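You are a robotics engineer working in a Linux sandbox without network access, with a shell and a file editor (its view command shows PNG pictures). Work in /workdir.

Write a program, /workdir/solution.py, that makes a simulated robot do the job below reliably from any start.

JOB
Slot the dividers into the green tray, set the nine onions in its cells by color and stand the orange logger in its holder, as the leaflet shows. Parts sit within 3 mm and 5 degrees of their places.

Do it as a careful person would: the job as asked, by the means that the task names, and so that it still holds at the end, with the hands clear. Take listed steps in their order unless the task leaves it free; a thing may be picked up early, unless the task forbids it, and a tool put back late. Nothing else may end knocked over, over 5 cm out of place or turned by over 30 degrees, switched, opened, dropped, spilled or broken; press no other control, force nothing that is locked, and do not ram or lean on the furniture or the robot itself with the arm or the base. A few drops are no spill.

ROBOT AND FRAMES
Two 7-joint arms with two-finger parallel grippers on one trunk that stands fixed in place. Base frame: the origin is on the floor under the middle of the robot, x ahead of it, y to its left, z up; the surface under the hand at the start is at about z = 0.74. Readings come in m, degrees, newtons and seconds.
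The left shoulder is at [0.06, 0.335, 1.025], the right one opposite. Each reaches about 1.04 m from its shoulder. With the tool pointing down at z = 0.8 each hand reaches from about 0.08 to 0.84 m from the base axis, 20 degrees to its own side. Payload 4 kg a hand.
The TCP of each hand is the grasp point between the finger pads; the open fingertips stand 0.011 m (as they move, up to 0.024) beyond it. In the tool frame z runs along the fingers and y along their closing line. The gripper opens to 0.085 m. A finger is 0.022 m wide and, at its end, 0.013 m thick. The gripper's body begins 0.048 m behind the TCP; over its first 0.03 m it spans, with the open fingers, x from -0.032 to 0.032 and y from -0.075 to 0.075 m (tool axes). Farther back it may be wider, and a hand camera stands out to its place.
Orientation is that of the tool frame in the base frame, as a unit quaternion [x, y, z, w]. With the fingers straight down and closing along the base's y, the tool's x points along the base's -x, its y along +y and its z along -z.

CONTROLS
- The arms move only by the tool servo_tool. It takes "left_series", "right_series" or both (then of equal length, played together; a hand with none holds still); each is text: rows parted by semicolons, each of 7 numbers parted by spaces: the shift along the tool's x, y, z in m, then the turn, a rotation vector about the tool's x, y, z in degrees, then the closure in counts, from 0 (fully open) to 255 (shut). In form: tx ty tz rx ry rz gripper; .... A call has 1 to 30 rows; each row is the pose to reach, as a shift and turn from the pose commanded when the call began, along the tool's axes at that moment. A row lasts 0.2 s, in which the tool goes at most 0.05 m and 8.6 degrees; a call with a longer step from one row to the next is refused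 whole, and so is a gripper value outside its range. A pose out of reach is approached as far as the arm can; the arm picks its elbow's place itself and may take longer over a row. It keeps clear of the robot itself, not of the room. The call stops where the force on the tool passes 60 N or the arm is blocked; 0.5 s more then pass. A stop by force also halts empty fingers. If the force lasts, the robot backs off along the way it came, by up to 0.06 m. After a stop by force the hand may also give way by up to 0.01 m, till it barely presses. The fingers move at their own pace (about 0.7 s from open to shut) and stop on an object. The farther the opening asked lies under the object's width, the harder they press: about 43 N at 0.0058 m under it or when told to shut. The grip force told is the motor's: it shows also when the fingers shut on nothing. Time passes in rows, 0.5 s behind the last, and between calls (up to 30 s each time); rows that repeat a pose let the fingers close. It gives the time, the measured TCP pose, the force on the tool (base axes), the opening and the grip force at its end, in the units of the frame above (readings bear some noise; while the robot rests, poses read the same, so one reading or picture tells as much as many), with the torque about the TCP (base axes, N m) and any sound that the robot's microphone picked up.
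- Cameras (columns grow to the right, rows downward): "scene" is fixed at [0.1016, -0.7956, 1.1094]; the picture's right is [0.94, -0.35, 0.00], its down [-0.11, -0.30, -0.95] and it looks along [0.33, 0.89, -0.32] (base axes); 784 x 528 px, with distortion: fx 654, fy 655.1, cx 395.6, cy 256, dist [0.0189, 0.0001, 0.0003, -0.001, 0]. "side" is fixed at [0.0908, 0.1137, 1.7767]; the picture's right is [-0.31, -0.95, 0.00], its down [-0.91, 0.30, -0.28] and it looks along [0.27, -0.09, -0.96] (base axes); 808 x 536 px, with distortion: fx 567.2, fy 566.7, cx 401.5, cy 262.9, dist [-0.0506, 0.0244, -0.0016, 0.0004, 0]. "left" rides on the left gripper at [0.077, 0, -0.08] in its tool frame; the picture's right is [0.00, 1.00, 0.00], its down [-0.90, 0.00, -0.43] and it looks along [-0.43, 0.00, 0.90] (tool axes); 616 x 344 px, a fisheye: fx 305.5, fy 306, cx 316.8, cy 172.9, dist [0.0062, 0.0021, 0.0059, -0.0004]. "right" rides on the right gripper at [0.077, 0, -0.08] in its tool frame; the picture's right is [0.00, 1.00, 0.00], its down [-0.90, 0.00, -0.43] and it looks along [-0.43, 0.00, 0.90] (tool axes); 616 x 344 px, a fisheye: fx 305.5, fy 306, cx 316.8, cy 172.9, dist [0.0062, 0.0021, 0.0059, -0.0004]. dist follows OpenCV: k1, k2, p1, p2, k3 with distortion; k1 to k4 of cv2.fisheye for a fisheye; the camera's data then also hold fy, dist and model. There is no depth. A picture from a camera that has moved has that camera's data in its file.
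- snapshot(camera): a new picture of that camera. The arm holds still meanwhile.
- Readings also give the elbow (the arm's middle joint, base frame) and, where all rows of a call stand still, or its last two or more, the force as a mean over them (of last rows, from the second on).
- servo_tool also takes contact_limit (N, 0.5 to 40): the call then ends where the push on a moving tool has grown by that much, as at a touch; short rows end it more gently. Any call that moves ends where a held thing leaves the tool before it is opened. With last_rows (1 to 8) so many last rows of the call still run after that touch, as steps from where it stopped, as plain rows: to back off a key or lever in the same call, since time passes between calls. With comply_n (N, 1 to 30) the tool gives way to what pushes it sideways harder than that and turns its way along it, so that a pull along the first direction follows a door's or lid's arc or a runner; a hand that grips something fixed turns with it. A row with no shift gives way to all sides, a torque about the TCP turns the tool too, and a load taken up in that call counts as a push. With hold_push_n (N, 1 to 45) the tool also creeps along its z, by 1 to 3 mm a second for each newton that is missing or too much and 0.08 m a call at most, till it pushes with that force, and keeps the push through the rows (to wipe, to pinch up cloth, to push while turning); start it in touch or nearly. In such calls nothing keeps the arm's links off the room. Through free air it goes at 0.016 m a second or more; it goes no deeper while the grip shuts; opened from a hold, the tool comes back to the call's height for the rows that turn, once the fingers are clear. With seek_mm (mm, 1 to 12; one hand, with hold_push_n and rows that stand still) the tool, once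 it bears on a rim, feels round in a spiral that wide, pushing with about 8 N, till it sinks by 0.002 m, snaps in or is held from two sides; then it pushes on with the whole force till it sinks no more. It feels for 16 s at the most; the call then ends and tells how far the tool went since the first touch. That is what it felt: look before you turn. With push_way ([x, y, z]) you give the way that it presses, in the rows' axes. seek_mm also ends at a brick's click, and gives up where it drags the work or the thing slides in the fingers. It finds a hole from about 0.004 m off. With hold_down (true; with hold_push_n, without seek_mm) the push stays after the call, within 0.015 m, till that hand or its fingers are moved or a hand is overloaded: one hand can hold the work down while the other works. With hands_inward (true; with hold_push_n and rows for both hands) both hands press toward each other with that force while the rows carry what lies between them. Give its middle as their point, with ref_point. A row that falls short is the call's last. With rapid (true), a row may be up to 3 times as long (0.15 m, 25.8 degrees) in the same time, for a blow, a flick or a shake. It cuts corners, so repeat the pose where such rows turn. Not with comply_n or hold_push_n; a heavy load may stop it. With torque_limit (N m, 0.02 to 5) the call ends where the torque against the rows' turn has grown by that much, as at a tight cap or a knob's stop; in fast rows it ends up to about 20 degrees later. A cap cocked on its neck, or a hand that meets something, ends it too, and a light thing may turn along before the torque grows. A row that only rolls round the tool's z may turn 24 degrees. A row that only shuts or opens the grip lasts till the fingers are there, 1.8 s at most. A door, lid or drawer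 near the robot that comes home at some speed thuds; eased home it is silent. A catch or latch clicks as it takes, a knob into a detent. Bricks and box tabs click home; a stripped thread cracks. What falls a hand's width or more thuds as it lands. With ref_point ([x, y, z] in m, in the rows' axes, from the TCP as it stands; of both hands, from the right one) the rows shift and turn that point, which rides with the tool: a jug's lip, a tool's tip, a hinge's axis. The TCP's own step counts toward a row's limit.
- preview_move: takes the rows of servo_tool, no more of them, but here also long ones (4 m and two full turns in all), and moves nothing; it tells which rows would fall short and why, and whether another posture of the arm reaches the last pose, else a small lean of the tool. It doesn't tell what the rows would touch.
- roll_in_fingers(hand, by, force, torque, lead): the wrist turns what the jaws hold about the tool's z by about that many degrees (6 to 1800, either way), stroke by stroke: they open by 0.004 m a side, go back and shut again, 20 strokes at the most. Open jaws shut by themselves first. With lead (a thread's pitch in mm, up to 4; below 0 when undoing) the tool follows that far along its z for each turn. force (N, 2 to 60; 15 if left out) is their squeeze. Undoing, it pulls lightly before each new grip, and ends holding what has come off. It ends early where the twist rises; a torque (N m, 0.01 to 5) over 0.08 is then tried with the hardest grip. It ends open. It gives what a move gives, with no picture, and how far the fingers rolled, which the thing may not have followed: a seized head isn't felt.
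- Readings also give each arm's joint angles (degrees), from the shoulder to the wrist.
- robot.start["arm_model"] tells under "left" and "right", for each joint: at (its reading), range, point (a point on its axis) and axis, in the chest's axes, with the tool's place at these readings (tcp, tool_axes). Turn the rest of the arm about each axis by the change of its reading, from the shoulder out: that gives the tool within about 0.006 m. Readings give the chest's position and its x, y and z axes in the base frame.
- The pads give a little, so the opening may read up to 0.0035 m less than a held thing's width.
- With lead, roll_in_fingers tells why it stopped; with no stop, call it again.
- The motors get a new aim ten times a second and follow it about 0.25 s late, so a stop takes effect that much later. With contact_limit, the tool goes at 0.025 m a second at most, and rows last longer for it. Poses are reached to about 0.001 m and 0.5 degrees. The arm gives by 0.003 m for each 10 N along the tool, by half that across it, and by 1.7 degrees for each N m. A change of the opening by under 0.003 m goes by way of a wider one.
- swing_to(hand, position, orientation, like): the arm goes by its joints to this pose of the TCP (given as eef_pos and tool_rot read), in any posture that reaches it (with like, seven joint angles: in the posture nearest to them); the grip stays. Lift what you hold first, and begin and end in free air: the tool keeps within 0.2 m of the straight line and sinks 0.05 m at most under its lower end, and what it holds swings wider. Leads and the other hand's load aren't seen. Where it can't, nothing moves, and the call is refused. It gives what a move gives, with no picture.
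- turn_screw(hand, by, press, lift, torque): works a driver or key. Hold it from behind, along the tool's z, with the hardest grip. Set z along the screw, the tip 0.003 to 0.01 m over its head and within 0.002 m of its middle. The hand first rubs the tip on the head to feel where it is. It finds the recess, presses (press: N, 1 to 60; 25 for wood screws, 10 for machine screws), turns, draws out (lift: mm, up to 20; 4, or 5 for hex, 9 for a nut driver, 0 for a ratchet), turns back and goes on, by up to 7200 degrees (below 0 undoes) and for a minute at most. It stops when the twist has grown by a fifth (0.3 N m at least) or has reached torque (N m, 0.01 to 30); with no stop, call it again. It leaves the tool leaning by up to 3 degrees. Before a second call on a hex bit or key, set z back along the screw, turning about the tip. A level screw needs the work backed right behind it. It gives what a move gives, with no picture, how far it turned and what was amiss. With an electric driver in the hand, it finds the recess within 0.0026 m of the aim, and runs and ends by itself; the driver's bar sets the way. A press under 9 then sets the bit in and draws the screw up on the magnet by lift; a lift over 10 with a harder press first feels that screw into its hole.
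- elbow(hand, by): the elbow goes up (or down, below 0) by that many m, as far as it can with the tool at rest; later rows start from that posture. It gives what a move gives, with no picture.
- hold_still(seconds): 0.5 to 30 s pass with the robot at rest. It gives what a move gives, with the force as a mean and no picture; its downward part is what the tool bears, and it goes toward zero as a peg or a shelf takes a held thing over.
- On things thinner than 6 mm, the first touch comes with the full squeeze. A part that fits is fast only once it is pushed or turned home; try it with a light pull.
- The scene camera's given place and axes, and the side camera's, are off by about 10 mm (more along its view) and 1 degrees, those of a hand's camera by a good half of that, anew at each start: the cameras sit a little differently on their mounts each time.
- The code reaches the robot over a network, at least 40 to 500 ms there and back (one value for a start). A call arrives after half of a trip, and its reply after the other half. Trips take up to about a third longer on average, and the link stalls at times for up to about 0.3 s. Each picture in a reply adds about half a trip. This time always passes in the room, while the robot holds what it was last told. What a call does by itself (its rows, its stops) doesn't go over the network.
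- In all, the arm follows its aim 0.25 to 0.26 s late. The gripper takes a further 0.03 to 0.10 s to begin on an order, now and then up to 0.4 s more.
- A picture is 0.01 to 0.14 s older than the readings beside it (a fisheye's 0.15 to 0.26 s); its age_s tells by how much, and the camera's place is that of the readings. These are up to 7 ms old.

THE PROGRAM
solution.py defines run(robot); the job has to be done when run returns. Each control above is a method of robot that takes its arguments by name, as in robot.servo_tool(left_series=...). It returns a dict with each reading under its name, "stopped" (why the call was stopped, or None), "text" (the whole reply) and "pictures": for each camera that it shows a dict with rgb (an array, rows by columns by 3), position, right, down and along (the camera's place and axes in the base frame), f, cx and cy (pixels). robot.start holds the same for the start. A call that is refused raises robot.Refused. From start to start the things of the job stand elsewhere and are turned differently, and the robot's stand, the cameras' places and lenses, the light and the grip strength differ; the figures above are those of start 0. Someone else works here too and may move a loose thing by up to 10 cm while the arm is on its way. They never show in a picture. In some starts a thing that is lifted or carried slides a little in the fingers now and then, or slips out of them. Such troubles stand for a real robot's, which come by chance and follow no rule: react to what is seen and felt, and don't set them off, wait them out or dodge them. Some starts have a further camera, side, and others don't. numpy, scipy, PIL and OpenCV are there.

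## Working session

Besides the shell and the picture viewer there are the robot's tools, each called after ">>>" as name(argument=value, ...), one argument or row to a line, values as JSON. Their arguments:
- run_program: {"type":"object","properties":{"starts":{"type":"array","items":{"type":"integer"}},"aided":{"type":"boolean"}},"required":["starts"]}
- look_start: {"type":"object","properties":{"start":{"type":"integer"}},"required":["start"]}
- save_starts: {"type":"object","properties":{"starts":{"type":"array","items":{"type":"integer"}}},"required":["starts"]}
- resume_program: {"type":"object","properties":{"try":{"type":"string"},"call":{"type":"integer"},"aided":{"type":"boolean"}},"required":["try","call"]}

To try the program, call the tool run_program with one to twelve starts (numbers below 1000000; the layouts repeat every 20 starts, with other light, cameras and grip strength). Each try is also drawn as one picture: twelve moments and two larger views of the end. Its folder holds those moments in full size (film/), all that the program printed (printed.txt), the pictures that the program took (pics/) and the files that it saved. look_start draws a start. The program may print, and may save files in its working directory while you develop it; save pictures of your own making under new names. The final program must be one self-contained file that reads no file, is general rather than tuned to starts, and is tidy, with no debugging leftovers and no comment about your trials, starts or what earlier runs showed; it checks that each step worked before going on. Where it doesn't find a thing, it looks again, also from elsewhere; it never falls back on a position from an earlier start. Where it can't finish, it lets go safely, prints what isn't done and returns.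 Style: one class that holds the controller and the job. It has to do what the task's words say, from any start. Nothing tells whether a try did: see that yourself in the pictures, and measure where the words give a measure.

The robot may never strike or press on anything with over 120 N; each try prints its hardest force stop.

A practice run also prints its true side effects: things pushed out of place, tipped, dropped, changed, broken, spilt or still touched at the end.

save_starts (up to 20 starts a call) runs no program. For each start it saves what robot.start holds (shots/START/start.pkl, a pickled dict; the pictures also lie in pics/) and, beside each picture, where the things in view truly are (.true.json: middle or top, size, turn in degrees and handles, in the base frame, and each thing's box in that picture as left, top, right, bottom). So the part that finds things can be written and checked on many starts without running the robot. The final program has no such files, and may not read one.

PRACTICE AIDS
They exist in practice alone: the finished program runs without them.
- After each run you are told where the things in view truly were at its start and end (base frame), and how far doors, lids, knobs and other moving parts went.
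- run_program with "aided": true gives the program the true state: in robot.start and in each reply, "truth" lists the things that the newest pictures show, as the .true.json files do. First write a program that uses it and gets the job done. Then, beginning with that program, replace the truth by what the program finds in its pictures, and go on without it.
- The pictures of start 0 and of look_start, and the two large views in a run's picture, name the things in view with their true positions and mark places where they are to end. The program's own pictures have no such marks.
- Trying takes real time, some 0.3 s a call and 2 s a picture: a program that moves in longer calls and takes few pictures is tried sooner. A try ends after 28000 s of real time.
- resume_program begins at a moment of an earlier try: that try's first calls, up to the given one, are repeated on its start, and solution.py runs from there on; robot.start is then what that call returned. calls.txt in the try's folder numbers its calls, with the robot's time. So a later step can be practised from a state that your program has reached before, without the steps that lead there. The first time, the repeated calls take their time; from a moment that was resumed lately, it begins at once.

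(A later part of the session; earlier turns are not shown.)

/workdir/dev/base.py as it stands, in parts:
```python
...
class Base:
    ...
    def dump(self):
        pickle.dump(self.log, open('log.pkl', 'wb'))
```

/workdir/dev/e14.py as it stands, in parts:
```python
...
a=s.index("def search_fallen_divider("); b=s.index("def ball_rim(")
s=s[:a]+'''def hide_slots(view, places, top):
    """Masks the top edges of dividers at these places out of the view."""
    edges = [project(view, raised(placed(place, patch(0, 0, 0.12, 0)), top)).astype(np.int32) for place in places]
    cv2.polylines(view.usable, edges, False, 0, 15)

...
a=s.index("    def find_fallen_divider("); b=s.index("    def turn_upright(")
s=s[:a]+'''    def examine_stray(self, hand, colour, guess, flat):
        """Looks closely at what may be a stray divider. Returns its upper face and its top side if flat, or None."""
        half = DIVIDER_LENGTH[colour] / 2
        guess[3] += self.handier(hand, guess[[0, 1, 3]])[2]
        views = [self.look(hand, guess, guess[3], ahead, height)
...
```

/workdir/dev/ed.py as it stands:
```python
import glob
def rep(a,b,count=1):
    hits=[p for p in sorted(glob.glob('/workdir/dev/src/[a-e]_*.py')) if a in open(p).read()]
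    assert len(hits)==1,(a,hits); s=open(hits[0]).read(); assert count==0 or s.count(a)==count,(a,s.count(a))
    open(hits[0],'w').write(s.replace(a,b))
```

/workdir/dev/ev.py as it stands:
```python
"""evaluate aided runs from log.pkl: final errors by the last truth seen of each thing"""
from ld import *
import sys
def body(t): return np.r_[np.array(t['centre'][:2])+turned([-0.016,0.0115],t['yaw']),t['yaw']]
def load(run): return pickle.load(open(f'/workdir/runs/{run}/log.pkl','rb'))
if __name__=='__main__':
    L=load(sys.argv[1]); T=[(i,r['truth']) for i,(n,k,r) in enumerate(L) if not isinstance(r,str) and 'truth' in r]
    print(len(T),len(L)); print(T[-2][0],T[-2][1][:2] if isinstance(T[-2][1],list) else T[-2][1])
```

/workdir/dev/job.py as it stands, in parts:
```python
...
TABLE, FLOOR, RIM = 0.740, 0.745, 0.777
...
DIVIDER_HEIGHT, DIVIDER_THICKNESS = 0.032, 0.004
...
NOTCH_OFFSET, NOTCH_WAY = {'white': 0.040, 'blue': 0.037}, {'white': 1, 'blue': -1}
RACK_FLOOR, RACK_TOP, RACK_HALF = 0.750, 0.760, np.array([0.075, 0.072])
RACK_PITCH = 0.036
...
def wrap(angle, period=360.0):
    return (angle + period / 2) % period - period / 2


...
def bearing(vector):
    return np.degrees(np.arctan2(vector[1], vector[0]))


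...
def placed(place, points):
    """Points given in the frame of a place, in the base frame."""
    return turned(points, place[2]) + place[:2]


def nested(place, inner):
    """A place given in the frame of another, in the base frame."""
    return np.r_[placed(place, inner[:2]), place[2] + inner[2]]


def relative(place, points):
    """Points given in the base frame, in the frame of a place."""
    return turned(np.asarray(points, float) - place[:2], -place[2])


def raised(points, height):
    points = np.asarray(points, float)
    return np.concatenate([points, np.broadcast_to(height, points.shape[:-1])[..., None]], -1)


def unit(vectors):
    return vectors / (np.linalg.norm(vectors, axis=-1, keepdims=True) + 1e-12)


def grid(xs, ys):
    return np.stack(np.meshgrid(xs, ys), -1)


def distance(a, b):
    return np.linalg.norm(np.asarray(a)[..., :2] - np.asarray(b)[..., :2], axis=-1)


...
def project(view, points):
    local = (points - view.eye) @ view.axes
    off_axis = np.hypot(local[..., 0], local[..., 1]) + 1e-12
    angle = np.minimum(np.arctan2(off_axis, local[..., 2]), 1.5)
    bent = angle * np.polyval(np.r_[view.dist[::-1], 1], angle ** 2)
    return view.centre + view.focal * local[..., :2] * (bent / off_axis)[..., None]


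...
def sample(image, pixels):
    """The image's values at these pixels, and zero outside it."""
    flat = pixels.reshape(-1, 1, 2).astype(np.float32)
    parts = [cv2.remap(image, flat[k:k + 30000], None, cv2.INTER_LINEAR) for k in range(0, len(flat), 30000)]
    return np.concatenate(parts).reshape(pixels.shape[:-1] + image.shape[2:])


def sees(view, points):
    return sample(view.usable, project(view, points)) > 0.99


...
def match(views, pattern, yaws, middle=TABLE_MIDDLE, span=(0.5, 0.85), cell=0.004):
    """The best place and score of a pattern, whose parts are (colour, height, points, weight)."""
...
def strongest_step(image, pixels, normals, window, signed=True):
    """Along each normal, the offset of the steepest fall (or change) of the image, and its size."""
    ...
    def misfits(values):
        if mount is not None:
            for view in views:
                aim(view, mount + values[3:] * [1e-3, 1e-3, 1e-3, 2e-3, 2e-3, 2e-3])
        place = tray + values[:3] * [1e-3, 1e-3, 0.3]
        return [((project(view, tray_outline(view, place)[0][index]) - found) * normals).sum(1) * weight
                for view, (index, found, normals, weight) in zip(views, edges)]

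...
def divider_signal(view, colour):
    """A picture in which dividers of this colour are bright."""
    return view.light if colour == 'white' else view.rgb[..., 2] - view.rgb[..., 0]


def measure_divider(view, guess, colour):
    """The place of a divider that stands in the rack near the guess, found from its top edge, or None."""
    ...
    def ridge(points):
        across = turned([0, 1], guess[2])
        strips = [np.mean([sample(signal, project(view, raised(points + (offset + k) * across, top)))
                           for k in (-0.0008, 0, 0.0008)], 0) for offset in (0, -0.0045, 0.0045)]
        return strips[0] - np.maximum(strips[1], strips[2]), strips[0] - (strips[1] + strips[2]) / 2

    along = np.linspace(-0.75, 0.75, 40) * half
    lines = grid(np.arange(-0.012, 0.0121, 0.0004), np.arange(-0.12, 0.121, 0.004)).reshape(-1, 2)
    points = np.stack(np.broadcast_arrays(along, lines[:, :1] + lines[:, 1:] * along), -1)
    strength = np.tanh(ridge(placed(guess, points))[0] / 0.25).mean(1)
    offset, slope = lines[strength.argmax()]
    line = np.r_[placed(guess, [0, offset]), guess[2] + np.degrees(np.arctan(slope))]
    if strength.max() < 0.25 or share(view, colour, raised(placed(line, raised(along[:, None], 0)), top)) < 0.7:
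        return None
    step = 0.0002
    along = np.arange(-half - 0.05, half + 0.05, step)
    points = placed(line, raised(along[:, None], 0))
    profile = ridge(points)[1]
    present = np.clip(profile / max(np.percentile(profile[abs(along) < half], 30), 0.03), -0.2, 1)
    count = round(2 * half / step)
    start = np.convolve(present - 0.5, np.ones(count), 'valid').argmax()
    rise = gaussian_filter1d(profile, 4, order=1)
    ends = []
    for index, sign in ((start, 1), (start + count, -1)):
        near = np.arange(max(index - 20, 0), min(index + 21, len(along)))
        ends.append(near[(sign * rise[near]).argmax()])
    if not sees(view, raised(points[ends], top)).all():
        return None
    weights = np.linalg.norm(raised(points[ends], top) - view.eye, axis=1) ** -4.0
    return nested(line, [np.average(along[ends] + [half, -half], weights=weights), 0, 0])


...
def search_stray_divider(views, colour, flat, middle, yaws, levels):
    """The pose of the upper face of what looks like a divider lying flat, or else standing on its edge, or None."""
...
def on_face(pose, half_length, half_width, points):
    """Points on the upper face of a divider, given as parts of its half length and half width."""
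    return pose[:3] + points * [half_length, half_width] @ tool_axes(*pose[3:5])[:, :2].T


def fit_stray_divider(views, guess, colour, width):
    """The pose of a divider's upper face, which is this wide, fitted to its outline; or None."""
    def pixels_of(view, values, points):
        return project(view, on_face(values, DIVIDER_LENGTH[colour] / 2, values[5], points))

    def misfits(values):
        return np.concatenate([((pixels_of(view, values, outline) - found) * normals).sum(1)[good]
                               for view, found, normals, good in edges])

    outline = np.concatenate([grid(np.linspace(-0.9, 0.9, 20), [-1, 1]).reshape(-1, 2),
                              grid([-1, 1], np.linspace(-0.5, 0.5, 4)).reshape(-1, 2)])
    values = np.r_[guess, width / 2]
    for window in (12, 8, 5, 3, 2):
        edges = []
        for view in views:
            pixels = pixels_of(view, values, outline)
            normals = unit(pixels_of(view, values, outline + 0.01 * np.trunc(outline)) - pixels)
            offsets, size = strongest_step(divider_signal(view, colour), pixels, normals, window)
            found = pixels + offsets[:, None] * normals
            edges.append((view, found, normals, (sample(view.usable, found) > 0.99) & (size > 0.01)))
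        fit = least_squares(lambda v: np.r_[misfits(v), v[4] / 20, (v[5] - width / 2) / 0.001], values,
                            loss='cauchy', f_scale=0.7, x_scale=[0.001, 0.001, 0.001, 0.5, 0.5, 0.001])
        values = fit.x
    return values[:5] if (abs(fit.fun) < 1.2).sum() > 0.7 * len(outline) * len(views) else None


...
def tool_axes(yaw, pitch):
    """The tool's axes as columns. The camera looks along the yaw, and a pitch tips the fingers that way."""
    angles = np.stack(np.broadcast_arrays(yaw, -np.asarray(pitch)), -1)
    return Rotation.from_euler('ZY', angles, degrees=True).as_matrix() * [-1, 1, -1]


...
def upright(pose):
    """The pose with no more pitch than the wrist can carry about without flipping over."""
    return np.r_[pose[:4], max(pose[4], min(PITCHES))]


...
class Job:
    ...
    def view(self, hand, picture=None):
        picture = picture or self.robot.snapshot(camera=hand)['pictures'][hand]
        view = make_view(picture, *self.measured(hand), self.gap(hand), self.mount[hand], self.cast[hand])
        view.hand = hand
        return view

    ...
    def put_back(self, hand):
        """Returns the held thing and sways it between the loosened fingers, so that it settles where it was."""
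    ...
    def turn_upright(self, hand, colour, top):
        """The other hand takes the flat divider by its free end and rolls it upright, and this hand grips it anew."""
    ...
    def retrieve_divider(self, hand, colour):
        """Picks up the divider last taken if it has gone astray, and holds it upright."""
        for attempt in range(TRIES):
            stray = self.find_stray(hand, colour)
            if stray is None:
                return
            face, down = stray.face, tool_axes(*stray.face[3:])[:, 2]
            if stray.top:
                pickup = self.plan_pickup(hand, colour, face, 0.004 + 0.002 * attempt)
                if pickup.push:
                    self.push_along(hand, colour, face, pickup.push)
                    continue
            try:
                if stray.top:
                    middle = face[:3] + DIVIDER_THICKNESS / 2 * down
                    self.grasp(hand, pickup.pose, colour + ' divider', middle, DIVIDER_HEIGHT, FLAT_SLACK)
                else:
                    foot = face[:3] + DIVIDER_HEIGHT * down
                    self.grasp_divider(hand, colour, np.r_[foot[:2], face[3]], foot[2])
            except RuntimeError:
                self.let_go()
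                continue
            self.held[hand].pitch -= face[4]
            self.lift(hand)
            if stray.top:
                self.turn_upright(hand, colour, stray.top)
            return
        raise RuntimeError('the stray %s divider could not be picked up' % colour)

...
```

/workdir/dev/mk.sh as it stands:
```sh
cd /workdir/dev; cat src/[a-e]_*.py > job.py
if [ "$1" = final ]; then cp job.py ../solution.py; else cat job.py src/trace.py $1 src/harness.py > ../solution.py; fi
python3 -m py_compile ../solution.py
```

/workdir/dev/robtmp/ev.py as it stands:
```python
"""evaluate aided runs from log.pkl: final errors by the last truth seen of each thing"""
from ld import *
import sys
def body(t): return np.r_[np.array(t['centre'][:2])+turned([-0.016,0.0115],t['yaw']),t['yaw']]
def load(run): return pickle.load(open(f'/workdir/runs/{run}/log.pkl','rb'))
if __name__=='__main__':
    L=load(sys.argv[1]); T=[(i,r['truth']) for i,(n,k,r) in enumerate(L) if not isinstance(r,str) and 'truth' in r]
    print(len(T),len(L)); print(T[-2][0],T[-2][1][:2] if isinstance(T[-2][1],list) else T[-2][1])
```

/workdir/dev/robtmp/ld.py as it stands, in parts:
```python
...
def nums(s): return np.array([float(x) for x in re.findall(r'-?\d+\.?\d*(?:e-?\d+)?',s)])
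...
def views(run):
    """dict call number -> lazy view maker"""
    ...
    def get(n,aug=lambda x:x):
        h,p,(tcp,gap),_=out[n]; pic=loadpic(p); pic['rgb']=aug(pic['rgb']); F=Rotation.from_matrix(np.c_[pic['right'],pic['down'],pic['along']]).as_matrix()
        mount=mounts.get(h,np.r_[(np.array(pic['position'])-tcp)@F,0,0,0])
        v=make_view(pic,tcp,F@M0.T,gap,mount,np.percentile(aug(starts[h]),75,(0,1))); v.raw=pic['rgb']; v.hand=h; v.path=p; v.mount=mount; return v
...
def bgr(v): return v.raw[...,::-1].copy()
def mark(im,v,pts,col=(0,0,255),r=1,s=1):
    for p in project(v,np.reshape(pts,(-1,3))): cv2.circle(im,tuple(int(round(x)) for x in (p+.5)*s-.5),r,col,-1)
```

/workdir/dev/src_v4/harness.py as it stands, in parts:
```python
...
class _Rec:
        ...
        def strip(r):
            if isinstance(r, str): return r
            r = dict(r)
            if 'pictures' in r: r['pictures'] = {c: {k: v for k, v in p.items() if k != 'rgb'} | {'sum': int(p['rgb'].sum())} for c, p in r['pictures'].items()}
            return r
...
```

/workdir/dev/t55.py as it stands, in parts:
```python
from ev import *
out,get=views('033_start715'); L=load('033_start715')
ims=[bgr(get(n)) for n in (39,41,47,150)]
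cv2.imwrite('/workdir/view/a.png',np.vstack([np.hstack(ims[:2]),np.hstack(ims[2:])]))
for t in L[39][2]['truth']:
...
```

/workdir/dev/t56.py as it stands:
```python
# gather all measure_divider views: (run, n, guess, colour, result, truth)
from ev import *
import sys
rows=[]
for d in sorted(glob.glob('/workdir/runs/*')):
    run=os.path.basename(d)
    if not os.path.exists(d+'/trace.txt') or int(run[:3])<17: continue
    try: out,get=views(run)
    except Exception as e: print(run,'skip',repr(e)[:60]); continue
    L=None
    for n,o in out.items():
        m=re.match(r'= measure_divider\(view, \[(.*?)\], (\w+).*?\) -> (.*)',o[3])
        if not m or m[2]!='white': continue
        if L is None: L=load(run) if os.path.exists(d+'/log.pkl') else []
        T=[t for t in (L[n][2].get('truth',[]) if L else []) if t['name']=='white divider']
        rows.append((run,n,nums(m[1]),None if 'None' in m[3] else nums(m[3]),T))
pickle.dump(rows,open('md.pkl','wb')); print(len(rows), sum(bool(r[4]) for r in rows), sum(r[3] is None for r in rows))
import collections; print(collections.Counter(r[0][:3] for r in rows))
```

```bash
cd /workdir/dev; cat > t58.py <<'E'
from ev import *
keep=pickle.load(open('md2.pkl','rb')); tiles=[]; seen=set()
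for run,n,g,res,t in keep:
    if t is None or (run in seen and run!='033_start715') or (res is None and run!='033_start715'): continue
    if run=='033_start715' and n>50: continue
    seen.add(run); out,get=views(run); v=get(n)
    t=t.copy(); t[2]=g[2]+wrap(t[2]-g[2],180)
    pts=raised(placed(t,grid(np.arange(-0.14,0.14,0.0003),np.arange(-0.007,0.0071,0.0003))),0.782)
    im=sample(v.raw,project(v,pts))[...,::-1].copy()
    for x in (-0.1175,-0.04,0.04,0.1175): im[:6,int((x+.14)/.0003)]=(0,0,255)
    cv2.putText(im,run+' %d'%n,(0,44),0,0.35,(255,0,0)); tiles.append(im)
print(len(tiles)); cv2.imwrite('/workdir/view/a.png',np.vstack(tiles[-22:]))
E
OMP_NUM_THREADS=1 python3 t58.py
```

```text
52
```

View /workdir/view/a.png

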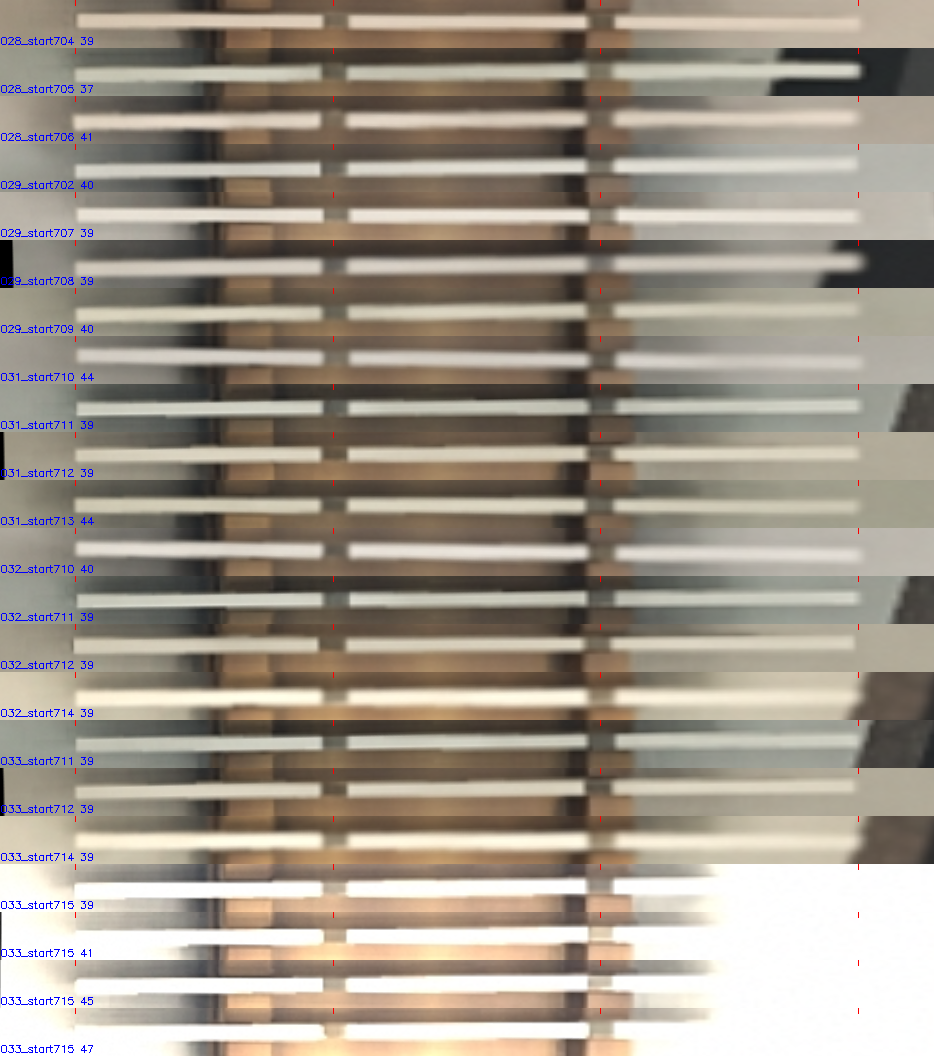

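```bash
cd /workdir/dev; cp -r src src_v4b; cat > e16.py <<'E'
from ed import *
rep('''    step = 0.0002
    along = np.arange(-half - 0.05, half + 0.05, step)
    points = placed(line, raised(along[:, None], 0))
    profile = ridge(points)[1]
    present = np.clip(profile / max(np.percentile(profile[abs(along) < half], 30), 0.03), -0.2, 1)
    count = round(2 * half / step)
    start = np.convolve(present - 0.5, np.ones(count), 'valid').argmax()
    rise = gaussian_filter1d(profile, 4, order=1)
    ends = []
    for index, sign in ((start, 1), (start + count, -1)):
        near = np.arange(max(index - 20, 0), min(index + 21, len(along)))
        ends.append(near[(sign * rise[near]).argmax()])
    if not sees(view, raised(points[ends], top)).all():
        return None
    weights = np.linalg.norm(raised(points[ends], top) - view.eye, axis=1) ** -4.0
    return nested(line, [np.average(along[ends] + [half, -half], weights=weights), 0, 0])
''','''    marks, signs = np.transpose(TOP_MARKS[colour])
    shifts = np.arange(-0.05, 0.05, 0.0002)
    points = placed(line, raised((marks[:, None] + shifts)[..., None], 0))
    rises = signs[:, None] * gaussian_filter1d(ridge(points)[1], 4, order=1)
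    rough = shifts[gaussian_filter1d(rises, 5).sum(0).argmax()]
    found = np.where(abs(shifts - rough) < 0.004, rises, -1).argmax(1)
    points = raised(points[np.arange(len(marks)), found], top)
    if not sees(view, points).all():
        return None
    weights = np.linalg.norm(points - view.eye, axis=1) ** -4.0
    return nested(line, [np.average(shifts[found], weights=weights), 0, 0])
''')
rep('''RACK_FLOOR, RACK_TOP,''','''# Where a divider's top edge begins (1) or ends (-1). White ends may not show on the table, so its notches serve.
TOP_MARKS = {'white': ((-0.044, -1), (-0.036, 1), (0.036, -1), (0.044, 1)), 'blue': ((-0.1085, 1), (0.1085, -1))}
RACK_FLOOR, RACK_TOP,''')
E
python3 e16.py; sh mk.sh x7.py
sed -i "s/ or m\[2\]!='white'//; s/if t\['name'\]=='white divider'/if t['name']==m[2]+' divider'/; s/nums(m\[3\]),T))/nums(m[3]),T,m[2]))/" t56.py; OMP_NUM_THREADS=1 python3 t56.py
cat > t59.py <<'E'
from ev import *
rows=pickle.load(open('md.pkl','rb')); cur=None; R=[]
for run,n,g,res,T,col in rows:
    if cur!=run: out,get=views(run); cur=run
    v=get(n); new=measure_divider(v,g,col)
    t=[t for t in T if abs(relative(g,t['centre'][:2])[1])<0.016 and abs(relative(g,t['centre'][:2])[0])<0.06]
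    R.append((run,n,col,g,res,new,t[0] if t else None))
pickle.dump(R,open('md3.pkl','wb'))
E
OMP_NUM_THREADS=1 python3 t59.py
cat > t60.py <<'E'
from ev import *
R=pickle.load(open('md3.pkl','rb'))
for c in ('white','blue'):
    d=[];e0=[];e1=[]
    for run,n,col,g,res,new,t in R:
        if col!=c: continue
        ok=t is not None and t['tilt']==0 and abs(t['centre'][2]-0.766)<0.0015
        f=lambda p: None if p is None else round(1e3*relative(p,t['centre'][:2])[0],1) if t else '?'
        if (res is None)!=(new is None) or (res is not None and distance(res,new)>0.0012):
            print(c,run,n,'old',f(res),'new',f(new),t and (t['centre'][2],t['tilt']))
        elif res is not None:
            d.append(1e3*relative(res,new[:2])[0])
            if ok: e0.append(f(res)); e1.append(f(new))
    print(c,len(d),'diff',np.mean(d),np.std(d),'old',np.mean(e0),np.std(e0),'new',np.mean(e1),np.std(e1))
E
python3 t60.py
```

```text
792 744 488
Counter({'027': 185, '028': 154, '031': 140, '032': 81, '033': 60, '021': 48, '029': 38, '020': 34, '019': 32, '017': 20})
white 027_start702 92 old -1.8 new -3.9 (0.775, 12)
white 027_start702 153 old -1.8 new -4.6 (0.772, 5)
white 027_start702 178 old None new -4.8 (0.772, 5)
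white 027_start702 182 old None new -5.0 (0.772, 5)
white 027_start702 195 old -2.1 new -5.3 (0.772, 5)
white 027_start702 216 old None new -4.8 (0.772, 5)
white 027_start702 220 old None new -5.0 (0.772, 5)
white 027_start702 233 old -2.1 new -4.7 (0.772, 5)
white 027_start702 250 old None new -4.7 (0.772, 5)
white 027_start702 254 old None new -4.8 (0.772, 5)
white 027_start702 258 old None new -4.5 (0.772, 5)
white 027_start702 267 old -1.6 new -4.3 (0.772, 5)
white 027_start702 288 old None new -4.2 (0.771, 5)
white 027_start702 292 old None new -4.5 (0.771, 5)
white 027_start702 296 old None new -4.2 (0.771, 5)
white 027_start702 305 old -1.7 new -4.4 (0.771, 5)
white 027_start702 326 old None new -5.0 (0.771, 5)
white 027_start702 330 old None new -5.0 (0.771, 5)
white 027_start702 334 old None new -4.7 (0.771, 5)
white 027_start704 92 old -2.6 new -5.3 (0.772, 5)
white 027_start704 109 old None new -1.0 (0.766, 0)
white 027_start704 113 old None new -0.9 (0.766, 0)
white 027_start704 117 old None new -1.0 (0.766, 0)
white 027_start705 91 old -9.1 new -5.3 (0.776, 0)
white 028_start701 162 old 0.2 new -5.5 (0.776, 0)
white 028_start701 179 old None new -0.1 (0.766, 0)
white 028_start701 183 old None new -0.2 (0.766, 0)
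white 028_start701 187 old None new 0.1 (0.766, 0)
white 028_start702 89 old 0.1 new -1.6 (0.772, 5)
white 028_start702 110 old None new -0.7 (0.766, 0)
white 028_start703 63 old -0.1 new -1.7 (0.771, 5)
white 028_start703 80 old None new 0.3 (0.766, 0)
white 028_start703 82 old None new -0.1 (0.766, 0)
white 028_start703 86 old None new 0.5 (0.766, 0)
white 028_start704 89 old -2.6 new -5.2 (0.772, 5)
white 028_start704 106 old None new -0.5 (0.766, 0)
white 028_start704 110 old None new -0.9 (0.766, 0)
white 028_start704 114 old None new -0.7 (0.766, 0)
white 028_start706 91 old -1.1 new -4.4 (0.771, 5)
white 028_start706 116 old None new -0.1 (0.766, 0)
white 029_start702 92 old 1.2 new -2.7 (0.771, 5)
white 029_start709 149 old 0.3 new -5.6 (0.776, 0)
white 031_start712 166 old -0.6 new -6.1 (0.776, 0)
white 032_start710 136 old -0.5 new -6.4 (0.776, 0)
white 032_start710 141 old -0.5 new -6.2 (0.776, 0)
white 033_start715 39 old None new -0.1 (0.766, 0)
white 033_start715 41 old None new -0.2 (0.766, 0)
white 033_start715 45 old None new 0.0 (0.766, 0)
white 033_start715 47 old 13.3 new -0.1 (0.766, 0)
white 033_start715 69 old 20.4 new -5.0 (0.772, 5)
white 033_start715 74 old None new -0.3 (0.766, 0)
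white 033_start715 76 old None new -4.1 (0.772, 5)
white 033_start715 80 old None new 0.0 (0.766, 0)
white 033_start715 82 old None new -3.6 (0.772, 5)
white 033_start715 86 old None new 0.1 (0.766, 0)
white 033_start715 88 old None new -4.8 (0.772, 5)
white 033_start715 98 old 31.3 new -4.7 (0.772, 5)
white 033_start715 103 old None new -4.5 (0.772, 5)
white 033_start715 105 old None new 0.1 (0.766, 0)
white 033_start715 113 old None new -0.3 (0.766, 0)
white 033_start715 115 old 9.4 new -3.7 (0.772, 5)
white 033_start715 182 old 10.1 new -0.8 (0.766, 0)
white 033_start715 187 old None new 0.2 (0.766, 0)
white 033_start715 189 old 7.4 new -1.0 (0.766, 0)
white 033_start715 212 old None new -1.0 (0.766, 0)
white 033_start715 214 old None new -1.1 (0.766, 0)
white 033_start715 220 old None new -0.8 (0.766, 0)
white 033_start715 222 old None new -0.8 (0.766, 0)
white 033_start715 228 old None new -0.8 (0.766, 0)
white 033_start715 230 old None new -0.7 (0.766, 0)
white 146 diff 0.04667764757251178 0.20368395285311988 old -0.14132231404958676 0.38669385278676843 new -0.18677685950413223 0.36948526821980276
blue 032_start711 694 old -0.8 new 0.7 (0.776, 0)
blue 133 diff -0.0001298051059353415 0.11250265588691562 old 0.07083333333333332 0.36994275082624456 new 0.05937499999999999 0.36588309978507255
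```

```bash
cd /workdir/dev; cat > t61.py <<'E'
# collect examine_stray cases: the two views, the colour, flat, guess, truth
from ev import *
C=[]
for d in sorted(glob.glob('/workdir/runs/03[123]*')):
    run=os.path.basename(d); lines=open(d+'/trace.txt').read().splitlines(); out,get=views(run); L=load(run)
    for i,l in enumerate(lines):
        m=re.match(r'\s*> examine_stray\((\w+), (\w+), \[(.*?)\], (\w+)',l)
        if not m: continue
        sn=[]
        for k in lines[i+1:i+14]:
            mm=re.match(r'\s*#(\d+) snap',k)
            if mm: sn.append(int(mm[1]))
            if len(sn)==2 or k.strip().startswith(('>','<','!')): break
        if len(sn)<2: continue
        g=nums(m[3]); T=[t for t in L[sn[0]][2].get('truth',[]) if t['name']==m[2]+' divider']
        T.sort(key=lambda t:distance(t['centre'],g))
        C.append((run,sn,m[2],g,m[4]=='True',T[0] if T else None))
pickle.dump(C,open('ex.pkl','wb')); print(len(C))
E
python3 t61.py
cat > t62.py <<'E'
from ev import *
import sys
C=pickle.load(open('ex.pkl','rb')); cur=None
cache=pickle.load(open('ex2.pkl','rb')) if os.path.exists('ex2.pkl') else {}
for run,sn,col,g,flat,t in C:
    if cur!=run: out,get=views(run); cur=run
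    vs=[get(n) for n in sn]
    if (run,sn[0]) not in cache:
        place=g[[0,1,3]].copy()
        look=bearing(-vs[0].axes[:2,1]); place[2]=look+wrap(place[2]-look,180)
        cache[run,sn[0]]=search_stray_divider(vs,col,flat,place[:2],place[2]+np.arange(-8,9),np.linspace(TABLE,RIM,8))
    guess=cache[run,sn[0]]
    face=None if guess is None else fit_stray_divider(vs,guess,col,DIVIDER_HEIGHT if flat else DIVIDER_THICKNESS)
    if face is None: print(run,sn[0],col,flat,'none',guess is None, t and (t['centre'],t['tilt'])); continue
    mid=face[:3]+tool_axes(*face[3:])[:,2]*(0.002 if flat else 0.016)
    print(run,sn[0],col,flat,'guess z %.3f'%guess[2],'err',np.round(1e3*relative(face[[0,1,3]],t['centre'][:2]),1),'dz %.1f'%(1e3*(mid[2]-t['centre'][2])),'pitch %.1f'%face[4],'truth z',t['centre'][2],'tilt',t['tilt'])
pickle.dump(cache,open('ex2.pkl','wb'))
E
OMP_NUM_THREADS=1 python3 t62.py
```

```text
19
033_start711 65 white True guess z 0.744 err [-0.5 -0.5] dz 0.6 pitch 0.4 truth z 0.742 tilt 90
033_start711 80 white True guess z 0.744 err [ 0.1 -0.4] dz -0.7 pitch -0.1 truth z 0.742 tilt 90
033_start711 95 white True guess z 0.744 err [0.6 0.3] dz 0.5 pitch 0.6 truth z 0.742 tilt 90
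033_start711 170 white True guess z 0.765 err [-0.2 -0.3] dz -0.0 pitch 0.3 truth z 0.762 tilt 90
033_start711 186 white True guess z 0.765 err [-0.2 -0.8] dz -2.0 pitch -0.8 truth z 0.762 tilt 90
033_start711 262 blue True guess z 0.765 err [0.7 3. ] dz 1.6 pitch 1.1 truth z 0.762 tilt 90
033_start711 277 blue True guess z 0.765 err [0.2 2.9] dz 0.7 pitch 0.7 truth z 0.762 tilt 90
033_start711 350 blue False guess z 0.793 err [ 0.3 -0.2] dz -3.9 pitch -1.8 truth z 0.776 tilt 0
033_start712 65 white True none False ([0.473, 0.293, 0.766], 0)
033_start712 69 white False guess z 0.798 err [-2. -2.] dz 0.3 pitch -6.4 truth z 0.769 tilt 7
033_start712 123 white True none False ([0.47, 0.28, 0.776], 0)
033_start712 127 white False guess z 0.788 err [ 0.9 -0.7] dz -1.7 pitch -0.3 truth z 0.776 tilt 0
033_start712 181 blue True guess z 0.744 err [ 0.5 -0. ] dz 0.5 pitch 0.6 truth z 0.742 tilt 90
033_start712 196 blue True guess z 0.744 err [ 0.1 -0.5] dz -1.3 pitch -0.3 truth z 0.742 tilt 90
033_start712 270 blue True none False ([0.463, 0.013, 0.761], 0)
033_start712 274 blue False guess z 0.793 err [ 0.1 -0.3] dz -4.0 pitch -1.6 truth z 0.776 tilt 0
033_start714 65 white True guess z 0.744 err [0.  0.5] dz 6.8 pitch -4.8 truth z 0.742 tilt 90
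033_start714 109 white True guess z 0.744 err [-0.2  0.1] dz 6.0 pitch -5.3 truth z 0.742 tilt 90
033_start714 153 white True guess z 0.744 err [-0.5  0.6] dz 5.6 pitch -6.1 truth z 0.742 tilt 90
```

```bash
cd /workdir/dev; cat > t63.py <<'E'
from ev import *
cache=pickle.load(open('ex2.pkl','rb')); C=pickle.load(open('ex.pkl','rb'))
run,sn,col,g,flat,t=[c for c in C if c[0]=='033_start714'][0]
out,get=views(run); vs=[get(n) for n in sn]; guess=cache[run,sn[0]]
face=fit_stray_divider(vs,guess,col,0.032); ims=[]
for v in vs:
    im=cv2.resize(bgr(v),None,fx=3,fy=3,interpolation=cv2.INTER_CUBIC)
    c=np.array([[1,-1],[1,1],[-1,1],[-1,-1.]])
    mark(im,v,on_face(guess,0.1175,0.016,c),(0,255,0),2,3); mark(im,v,on_face(face,0.1175,0.016,c),(0,0,255),2,3)
    ims.append(im[:,700:1200])
cv2.imwrite('/workdir/view/a.png',np.hstack(ims))
E
python3 t63.py
```

```text
(no output)
```

View /workdir/view/a.png

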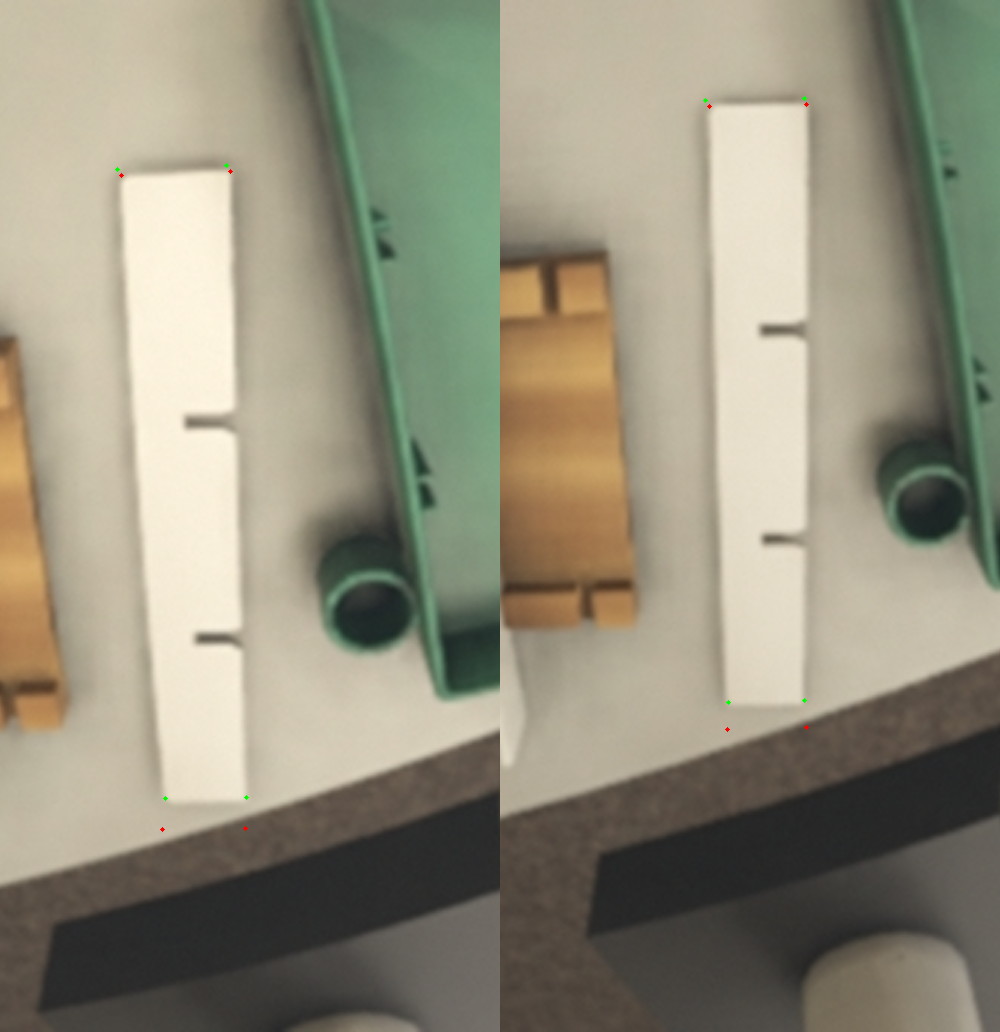

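```bash
cd /workdir/dev; cat > e17.py <<'E'
from ed import *
rep('''    values = np.r_[guess, width / 2]
    for window in (12, 8, 5, 3, 2):
        edges = []
        for view in views:
            pixels = pixels_of(view, values, outline)
            normals = unit(pixels_of(view, values, outline + 0.01 * np.trunc(outline)) - pixels)
            offsets, size = strongest_step(divider_signal(view, colour), pixels, normals, window)
            found = pixels + offsets[:, None] * normals
            edges.append((view, found, normals, (sample(view.usable, found) > 0.99) & (size > 0.01)))
        fit = least_squares(lambda v: np.r_[misfits(v), v[4] / 20, (v[5] - width / 2) / 0.001], values,
                            loss='cauchy', f_scale=0.7, x_scale=[0.001, 0.001, 0.001, 0.5, 0.5, 0.001])
        values = fit.x
    return values[:5] if (abs(fit.fun) < 1.2).sum() > 0.7 * len(outline) * len(views) else None
''','''    best, most = None, 0.7 * len(outline) * len(views)
    for windows in ((4, 3, 2), (12, 8, 5, 3, 2)):
        values = np.r_[guess, width / 2]
        for window in windows:
            edges = []
            for view in views:
                pixels = pixels_of(view, values, outline)
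                normals = unit(pixels_of(view, values, outline + 0.01 * np.trunc(outline)) - pixels)
                offsets, size = strongest_step(divider_signal(view, colour), pixels, normals, window)
                found = pixels + offsets[:, None] * normals
                edges.append((view, found, normals, (sample(view.usable, found) > 0.99) & (size > 0.01)))
            values = least_squares(lambda v: np.r_[misfits(v), v[4] / 20, (v[5] - width / 2) / 0.001], values,
                                   loss='cauchy', f_scale=0.7, x_scale=[0.001, 0.001, 0.001, 0.5, 0.5, 0.001]).x
        agreeing = (abs(misfits(values)) < 1.2).sum()
        if agreeing > most:
            best, most = values[:5], agreeing + 2
    return best
''')
rep('''            if stray.top:
                self.turn_upright(hand, colour, stray.top)
            return
''','''            if stray.top:
                self.turn_upright(hand, colour, stray.top)
            else:
                self.put_back(hand)
            return
''')
rep('''"""Picks up the divider last taken if it has gone astray, and holds it upright."""''','''"""Picks up the divider last taken if it has gone astray, to hold it upright or return it to the rack."""''')
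E
python3 e17.py; sh mk.sh; OMP_NUM_THREADS=1 python3 t62.py
```

```text
033_start711 65 white True guess z 0.744 err [-0.5 -0.5] dz 0.6 pitch 0.4 truth z 0.742 tilt 90
033_start711 80 white True guess z 0.744 err [ 0.1 -0.4] dz -0.7 pitch -0.1 truth z 0.742 tilt 90
033_start711 95 white True guess z 0.744 err [0.6 0.3] dz 0.4 pitch 0.6 truth z 0.742 tilt 90
033_start711 170 white True guess z 0.765 err [-0.2 -0.3] dz -0.0 pitch 0.3 truth z 0.762 tilt 90
033_start711 186 white True guess z 0.765 err [-0.2 -0.8] dz -2.0 pitch -0.8 truth z 0.762 tilt 90
033_start711 262 blue True guess z 0.765 err [0.7 3. ] dz 1.5 pitch 1.1 truth z 0.762 tilt 90
033_start711 277 blue True guess z 0.765 err [0.2 2.9] dz 0.6 pitch 0.7 truth z 0.762 tilt 90
033_start711 350 blue False guess z 0.793 err [ 0.3 -0.2] dz -3.9 pitch -1.8 truth z 0.776 tilt 0
033_start712 65 white True none False ([0.473, 0.293, 0.766], 0)
033_start712 69 white False guess z 0.798 err [-2. -2.] dz 0.3 pitch -6.4 truth z 0.769 tilt 7
033_start712 123 white True none False ([0.47, 0.28, 0.776], 0)
033_start712 127 white False guess z 0.788 err [ 0.9 -0.7] dz -1.7 pitch -0.3 truth z 0.776 tilt 0
033_start712 181 blue True guess z 0.744 err [ 0.5 -0. ] dz 0.5 pitch 0.6 truth z 0.742 tilt 90
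033_start712 196 blue True guess z 0.744 err [ 0.1 -0.5] dz -1.3 pitch -0.3 truth z 0.742 tilt 90
033_start712 270 blue True none False ([0.463, 0.013, 0.761], 0)
033_start712 274 blue False guess z 0.793 err [ 0.1 -0.3] dz -3.9 pitch -1.6 truth z 0.776 tilt 0
033_start714 65 white True guess z 0.744 err [0.3 0.4] dz -0.7 pitch -0.3 truth z 0.742 tilt 90
033_start714 109 white True guess z 0.744 err [ 0.  -0.1] dz -1.7 pitch -0.9 truth z 0.742 tilt 90
033_start714 153 white True guess z 0.744 err [-0.   0.4] dz -2.7 pitch -1.3 truth z 0.742 tilt 90
```

>>> run_program(
  starts=[715,664],
  aided=true,
)

```text
start 715: the program ran to its end; ended at 1350 s after 659 calls; force stops 0; side effects: none; picture: runs/034_start715/film.png
truly, at the start (base frame, m): trial tray middle [0.442, 0.135, 0.758], turned 171.0 degrees; white divider middle [0.454, 0.39, 0.766], turned -3.0 degrees; blue divider middle [0.458, 0.461, 0.766], turned -3.0 degrees; white divider middle [0.452, 0.354, 0.766], turned -3.0 degrees; blue divider middle [0.456, 0.426, 0.766], turned -3.0 degrees; humidity logger middle [0.677, 0.467, 0.769], turned -82.0 degrees; small white onion middle [0.451, -0.164, 0.761], turned -7.0 degrees; small brown onion middle [0.524, -0.277, 0.762], turned -104.0 degrees; small red onion middle [0.356, -0.081, 0.761], turned 11.0 degrees; small brown onion middle [0.61, -0.06, 0.762], turned 7.0 degrees; small red onion middle [0.485, -0.373, 0.761], turned -10.0 degrees; small white onion middle [0.541, -0.145, 0.761], turned 25.0 degrees; small red onion middle [0.437, -0.295, 0.761], turned -42.0 degrees; small white onion middle [0.461, -0.048, 0.761], turned 86.0 degrees; small brown onion middle [0.295, -0.202, 0.762], turned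 -139.0 degrees; leaflet middle [0.784, 0.18, 0.873], turned -92.0 degrees
truly, at the end (base frame, m): trial tray middle [0.443, 0.131, 0.758], turned 172.0 degrees; white divider middle [0.452, 0.082, 0.761], turned -8.0 degrees; blue divider middle [0.417, 0.124, 0.761], turned -98.0 degrees; white divider middle [0.463, 0.154, 0.761], turned -8.0 degrees; blue divider middle [0.497, 0.112, 0.761], turned -98.0 degrees; humidity logger middle [0.31, 0.061, 0.774], turned 148.0 degrees; small white onion middle [0.547, 0.179, 0.766], turned -14.0 degrees; small brown onion middle [0.467, 0.191, 0.767], turned -73.0 degrees; small red onion middle [0.526, 0.033, 0.766], turned 3.0 degrees; small brown onion middle [0.537, 0.107, 0.767], turned 79.0 degrees; small red onion middle [0.457, 0.119, 0.766], turned 41.0 degrees; small white onion middle [0.446, 0.043, 0.766], turned 8.0 degrees; small red onion middle [0.389, 0.204, 0.766], turned -12.0 degrees; small white onion middle [0.379, 0.129, 0.766], turned 86.0 degrees; small brown onion middle [0.368, 0.054, 0.767], turned -127.0 degrees; driver module middle [0.364, 0.671, 0.764], turned -90.0 degrees
truly, parts that move: brown mailer left inner wall turns from 90 (shut) to 0 (open) degrees: 0 at the start, 0 to 0 on the way, 0 at the end; brown mailer left front ear turns from 90 (shut) to 0 (open) degrees: -0 at the start, -0 to -0 on the way, -0 at the end
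A step failed: the brown onion is off its place.
A step failed: the fingers met something above the brown onion.
A step failed: the fingers met something above the brown onion.
A step failed: the fingers met something above the brown onion.
A step failed: the fingers met something above the brown onion.
A step failed: the fingers met something above the brown onion.
A step failed: the logger is off its place.
A step failed: the tray could not be measured.
calls 660 secs 1285 fails ["'the brown onion is off its place')", "'the fingers met something above the brown onion", "'the logger is off its place')", "'the tray could not be measured')"]

start 664: the program ran to its end; ended at 790 s after 401 calls; force stops 0; side effects: none; picture: runs/034_start664/film.png
truly, at the start (base frame, m): trial tray middle [0.37, 0.119, 0.758], turned 174.0 degrees; white divider middle [0.379, 0.361, 0.766], turned 24.0 degrees; blue divider middle [0.349, 0.427, 0.766], turned 24.0 degrees; white divider middle [0.394, 0.328, 0.766], turned 24.0 degrees; blue divider middle [0.364, 0.394, 0.766], turned 24.0 degrees; humidity logger middle [0.583, 0.346, 0.769], turned 30.0 degrees; small white onion middle [0.4, -0.188, 0.761], turned 104.0 degrees; small brown onion middle [0.454, -0.269, 0.762], turned -102.0 degrees; small red onion middle [0.293, -0.074, 0.761], turned 121.0 degrees; small brown onion middle [0.478, -0.108, 0.762], turned 31.0 degrees; small red onion middle [0.26, -0.246, 0.761], turned 85.0 degrees; small white onion middle [0.548, -0.206, 0.761], turned -70.0 degrees; small red onion middle [0.326, -0.232, 0.761], turned 179.0 degrees; small white onion middle [0.385, -0.092, 0.761], turned 143.0 degrees; small brown onion middle [0.253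, -0.157, 0.762], turned 54.0 degrees; wooden comb stand middle [0.372, 0.377, 0.75], turned -66.0 degrees
truly, at the end (base frame, m): trial tray middle [0.375, 0.116, 0.758], turned 174.0 degrees; white divider middle [0.385, 0.067, 0.761], turned -6.0 degrees; blue divider middle [0.349, 0.107, 0.761], turned -96.0 degrees; white divider middle [0.393, 0.14, 0.761], turned -6.0 degrees; blue divider middle [0.429, 0.1, 0.761], turned -96.0 degrees; humidity logger middle [0.244, 0.038, 0.774], turned -11.0 degrees; small white onion middle [0.309, 0.111, 0.766], turned 110.0 degrees; small brown onion middle [0.397, 0.177, 0.767], turned -69.0 degrees; small red onion middle [0.461, 0.023, 0.766], turned 127.0 degrees; small brown onion middle [0.47, 0.096, 0.767], turned 26.0 degrees; small red onion middle [0.388, 0.103, 0.766], turned 60.0 degrees; small white onion middle [0.475, 0.17, 0.766], turned 4.0 degrees; small red onion middle [0.317, 0.186, 0.766], turned -174.0 degrees; small white onion middle [0.381, 0.03, 0.766], turned 139.0 degrees; small brown onion middle [0.302, 0.038, 0.767], turned 69.0 degrees; brown mailer left inner wall middle [0.363, -0.556, 0.741], turned to 0.0 degrees (shut 90.0, open 0.0)
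truly, parts that move: brown mailer left inner wall turns from 90 (shut) to 0 (open) degrees: 0 at the start, 0 to 0 on the way, 0 at the end
calls 402 secs 721 fails []
```

```bash
cd /workdir/dev; grep -n "^ *!" /workdir/runs/034_start715/trace.txt | head -40; awk '/inspect_seat\(brown/{c++} {if(c>=1)print NR": "$0}' /workdir/runs/034_start715/trace.txt | grep -v " #[0-9]* [lr] " | grep -B22 -A12 -m1 "off its place" | cut -c1-260
```

```text
650:! fill_seat RuntimeError('the brown onion is off its place')
674:      ! grasp RuntimeError('the fingers met something above the brown onion')
675:    ! take RuntimeError('the fingers met something above the brown onion')
676:  ! bring RuntimeError('the fingers met something above the brown onion')
677:! fill_seat RuntimeError('the fingers met something above the brown onion')
702:      ! grasp RuntimeError('the fingers met something above the brown onion')
703:    ! take RuntimeError('the fingers met something above the brown onion')
704:  ! bring RuntimeError('the fingers met something above the brown onion')
705:! fill_seat RuntimeError('the fingers met something above the brown onion')
730:      ! grasp RuntimeError('the fingers met something above the brown onion')
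731:    ! take RuntimeError('the fingers met something above the brown onion')
732:  ! bring RuntimeError('the fingers met something above the brown onion')
733:! fill_seat RuntimeError('the fingers met something above the brown onion')
758:      ! grasp RuntimeError('the fingers met something above the brown onion')
759:    ! take RuntimeError('the fingers met something above the brown onion')
760:  ! bring RuntimeError('the fingers met something above the brown onion')
761:! fill_seat RuntimeError('the fingers met something above the brown onion')
786:      ! grasp RuntimeError('the fingers met something above the brown onion')
787:    ! take RuntimeError('the fingers met something above the brown onion')
788:  ! bring RuntimeError('the fingers met something above the brown onion')
789:! fill_seat RuntimeError('the fingers met something above the brown onion')
1121:! fill_seat RuntimeError('the logger is off its place')
1506:    ! find_tray RuntimeError('the tray could not be measured')
1507:  ! inspect_seat RuntimeError('the tray could not be measured')
1508:! fill_seat RuntimeError('the tray could not be measured')
611:     < choose <brown 0.6096 -0.0615 z0.740 r0.0228>
612:     > take(<brown 0.6096 -0.0615 z0.740 r0.0228>, <brown 0.5357 0.1064 z0.745 r0.0238>)
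615:       #291 snap right
616:       = find_upright_loggers(view, level) -> []
617:       = find_fallen_loggers(view, level) -> []
618:       = find_onions(view, level) -> [<brown 0.5227 -0.2757 z0.740 r0.0236>, <brown 0.6093 -0.0586 z0.740 r0.0242>]
619:       > grasp(right, [  0.6093  -0.0586   0.7735 150.       0.    ], brown onion, [ 0.6093 -0.0586  0.7595], 0.0485, 0.018)
627:     < take {cost=1.2383 pick={cost=1.2383 hand=right pose=[  0.6093  -0.0586   0.7735 150.       0.    ] thing=<brown 0.6093 -0.0586 z0.740 r0.0242>} place={cost=0.0 hand=right pose=[  0.5357   0.1064   0.7785 220.7393   0.    ] thing=<brown 0.5357 0.1064
628:     > find_tray(right, 49.0)
630:       #300 snap right
631:       = fit_tray([view], [  0.4565   0.1179 171.7393]) -> [[  0.4555   0.1184 172.2194], None]
632:     > lower(right, [  0.535    0.1078   0.7783 221.2194  -0.0297])
636:     < lower True
637:     > release(right, 0.005)
640:   > inspect_seat(brown onion, [-0.08, 0.0], 0.002)
641:     > find_tray(right, 49.0, [-0.08, 0.0], 0.03)
644:       #308 snap right
645:       = fit_tray([view], [  0.4555   0.1184 172.2194]) -> [[  0.4565   0.1178 171.7879], None]
646:     = find_upright_loggers(view, level) -> []
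647:     = find_fallen_loggers(view, level) -> []
648:     = find_onions(view, level) -> [<red 0.5254 0.0328 z0.745 r0.0236>, <brown 0.5357 0.1092 z0.745 r0.0242>, <red 0.4561 0.1189 z0.745 r0.0239>]
649:   < inspect_seat False
650: ! fill_seat RuntimeError('the brown onion is off its place')
651: > fill_seat(brown onion, [-0.08, 0.0], 0.002)
652:   > inspect_seat(brown onion, [-0.08, 0.0], 0.002)
653:     > find_tray(right, 49.0, [-0.08, 0.0], 0.03)
655:       #310 snap right
656:       = fit_tray([view], [  0.4565   0.1178 171.7879]) -> [[  0.4565   0.118  171.7786], None]
657:     = find_upright_loggers(view, level) -> []
658:     = find_fallen_loggers(view, level) -> []
659:     = find_onions(view, level) -> [<red 0.5255 0.0331 z0.745 r0.0236>, <brown 0.5357 0.1095 z0.745 r0.0243>, <red 0.4561 0.1192 z0.745 r0.0240>]
660:   < inspect_seat False
661:   > bring(brown onion, [-0.08, 0.0])
662:     > take(<brown 0.5357 0.1095 z0.745 r0.0243>, <brown 0.5357 0.1065 z0.745 r0.0238>)
665:       #313 snap right
```

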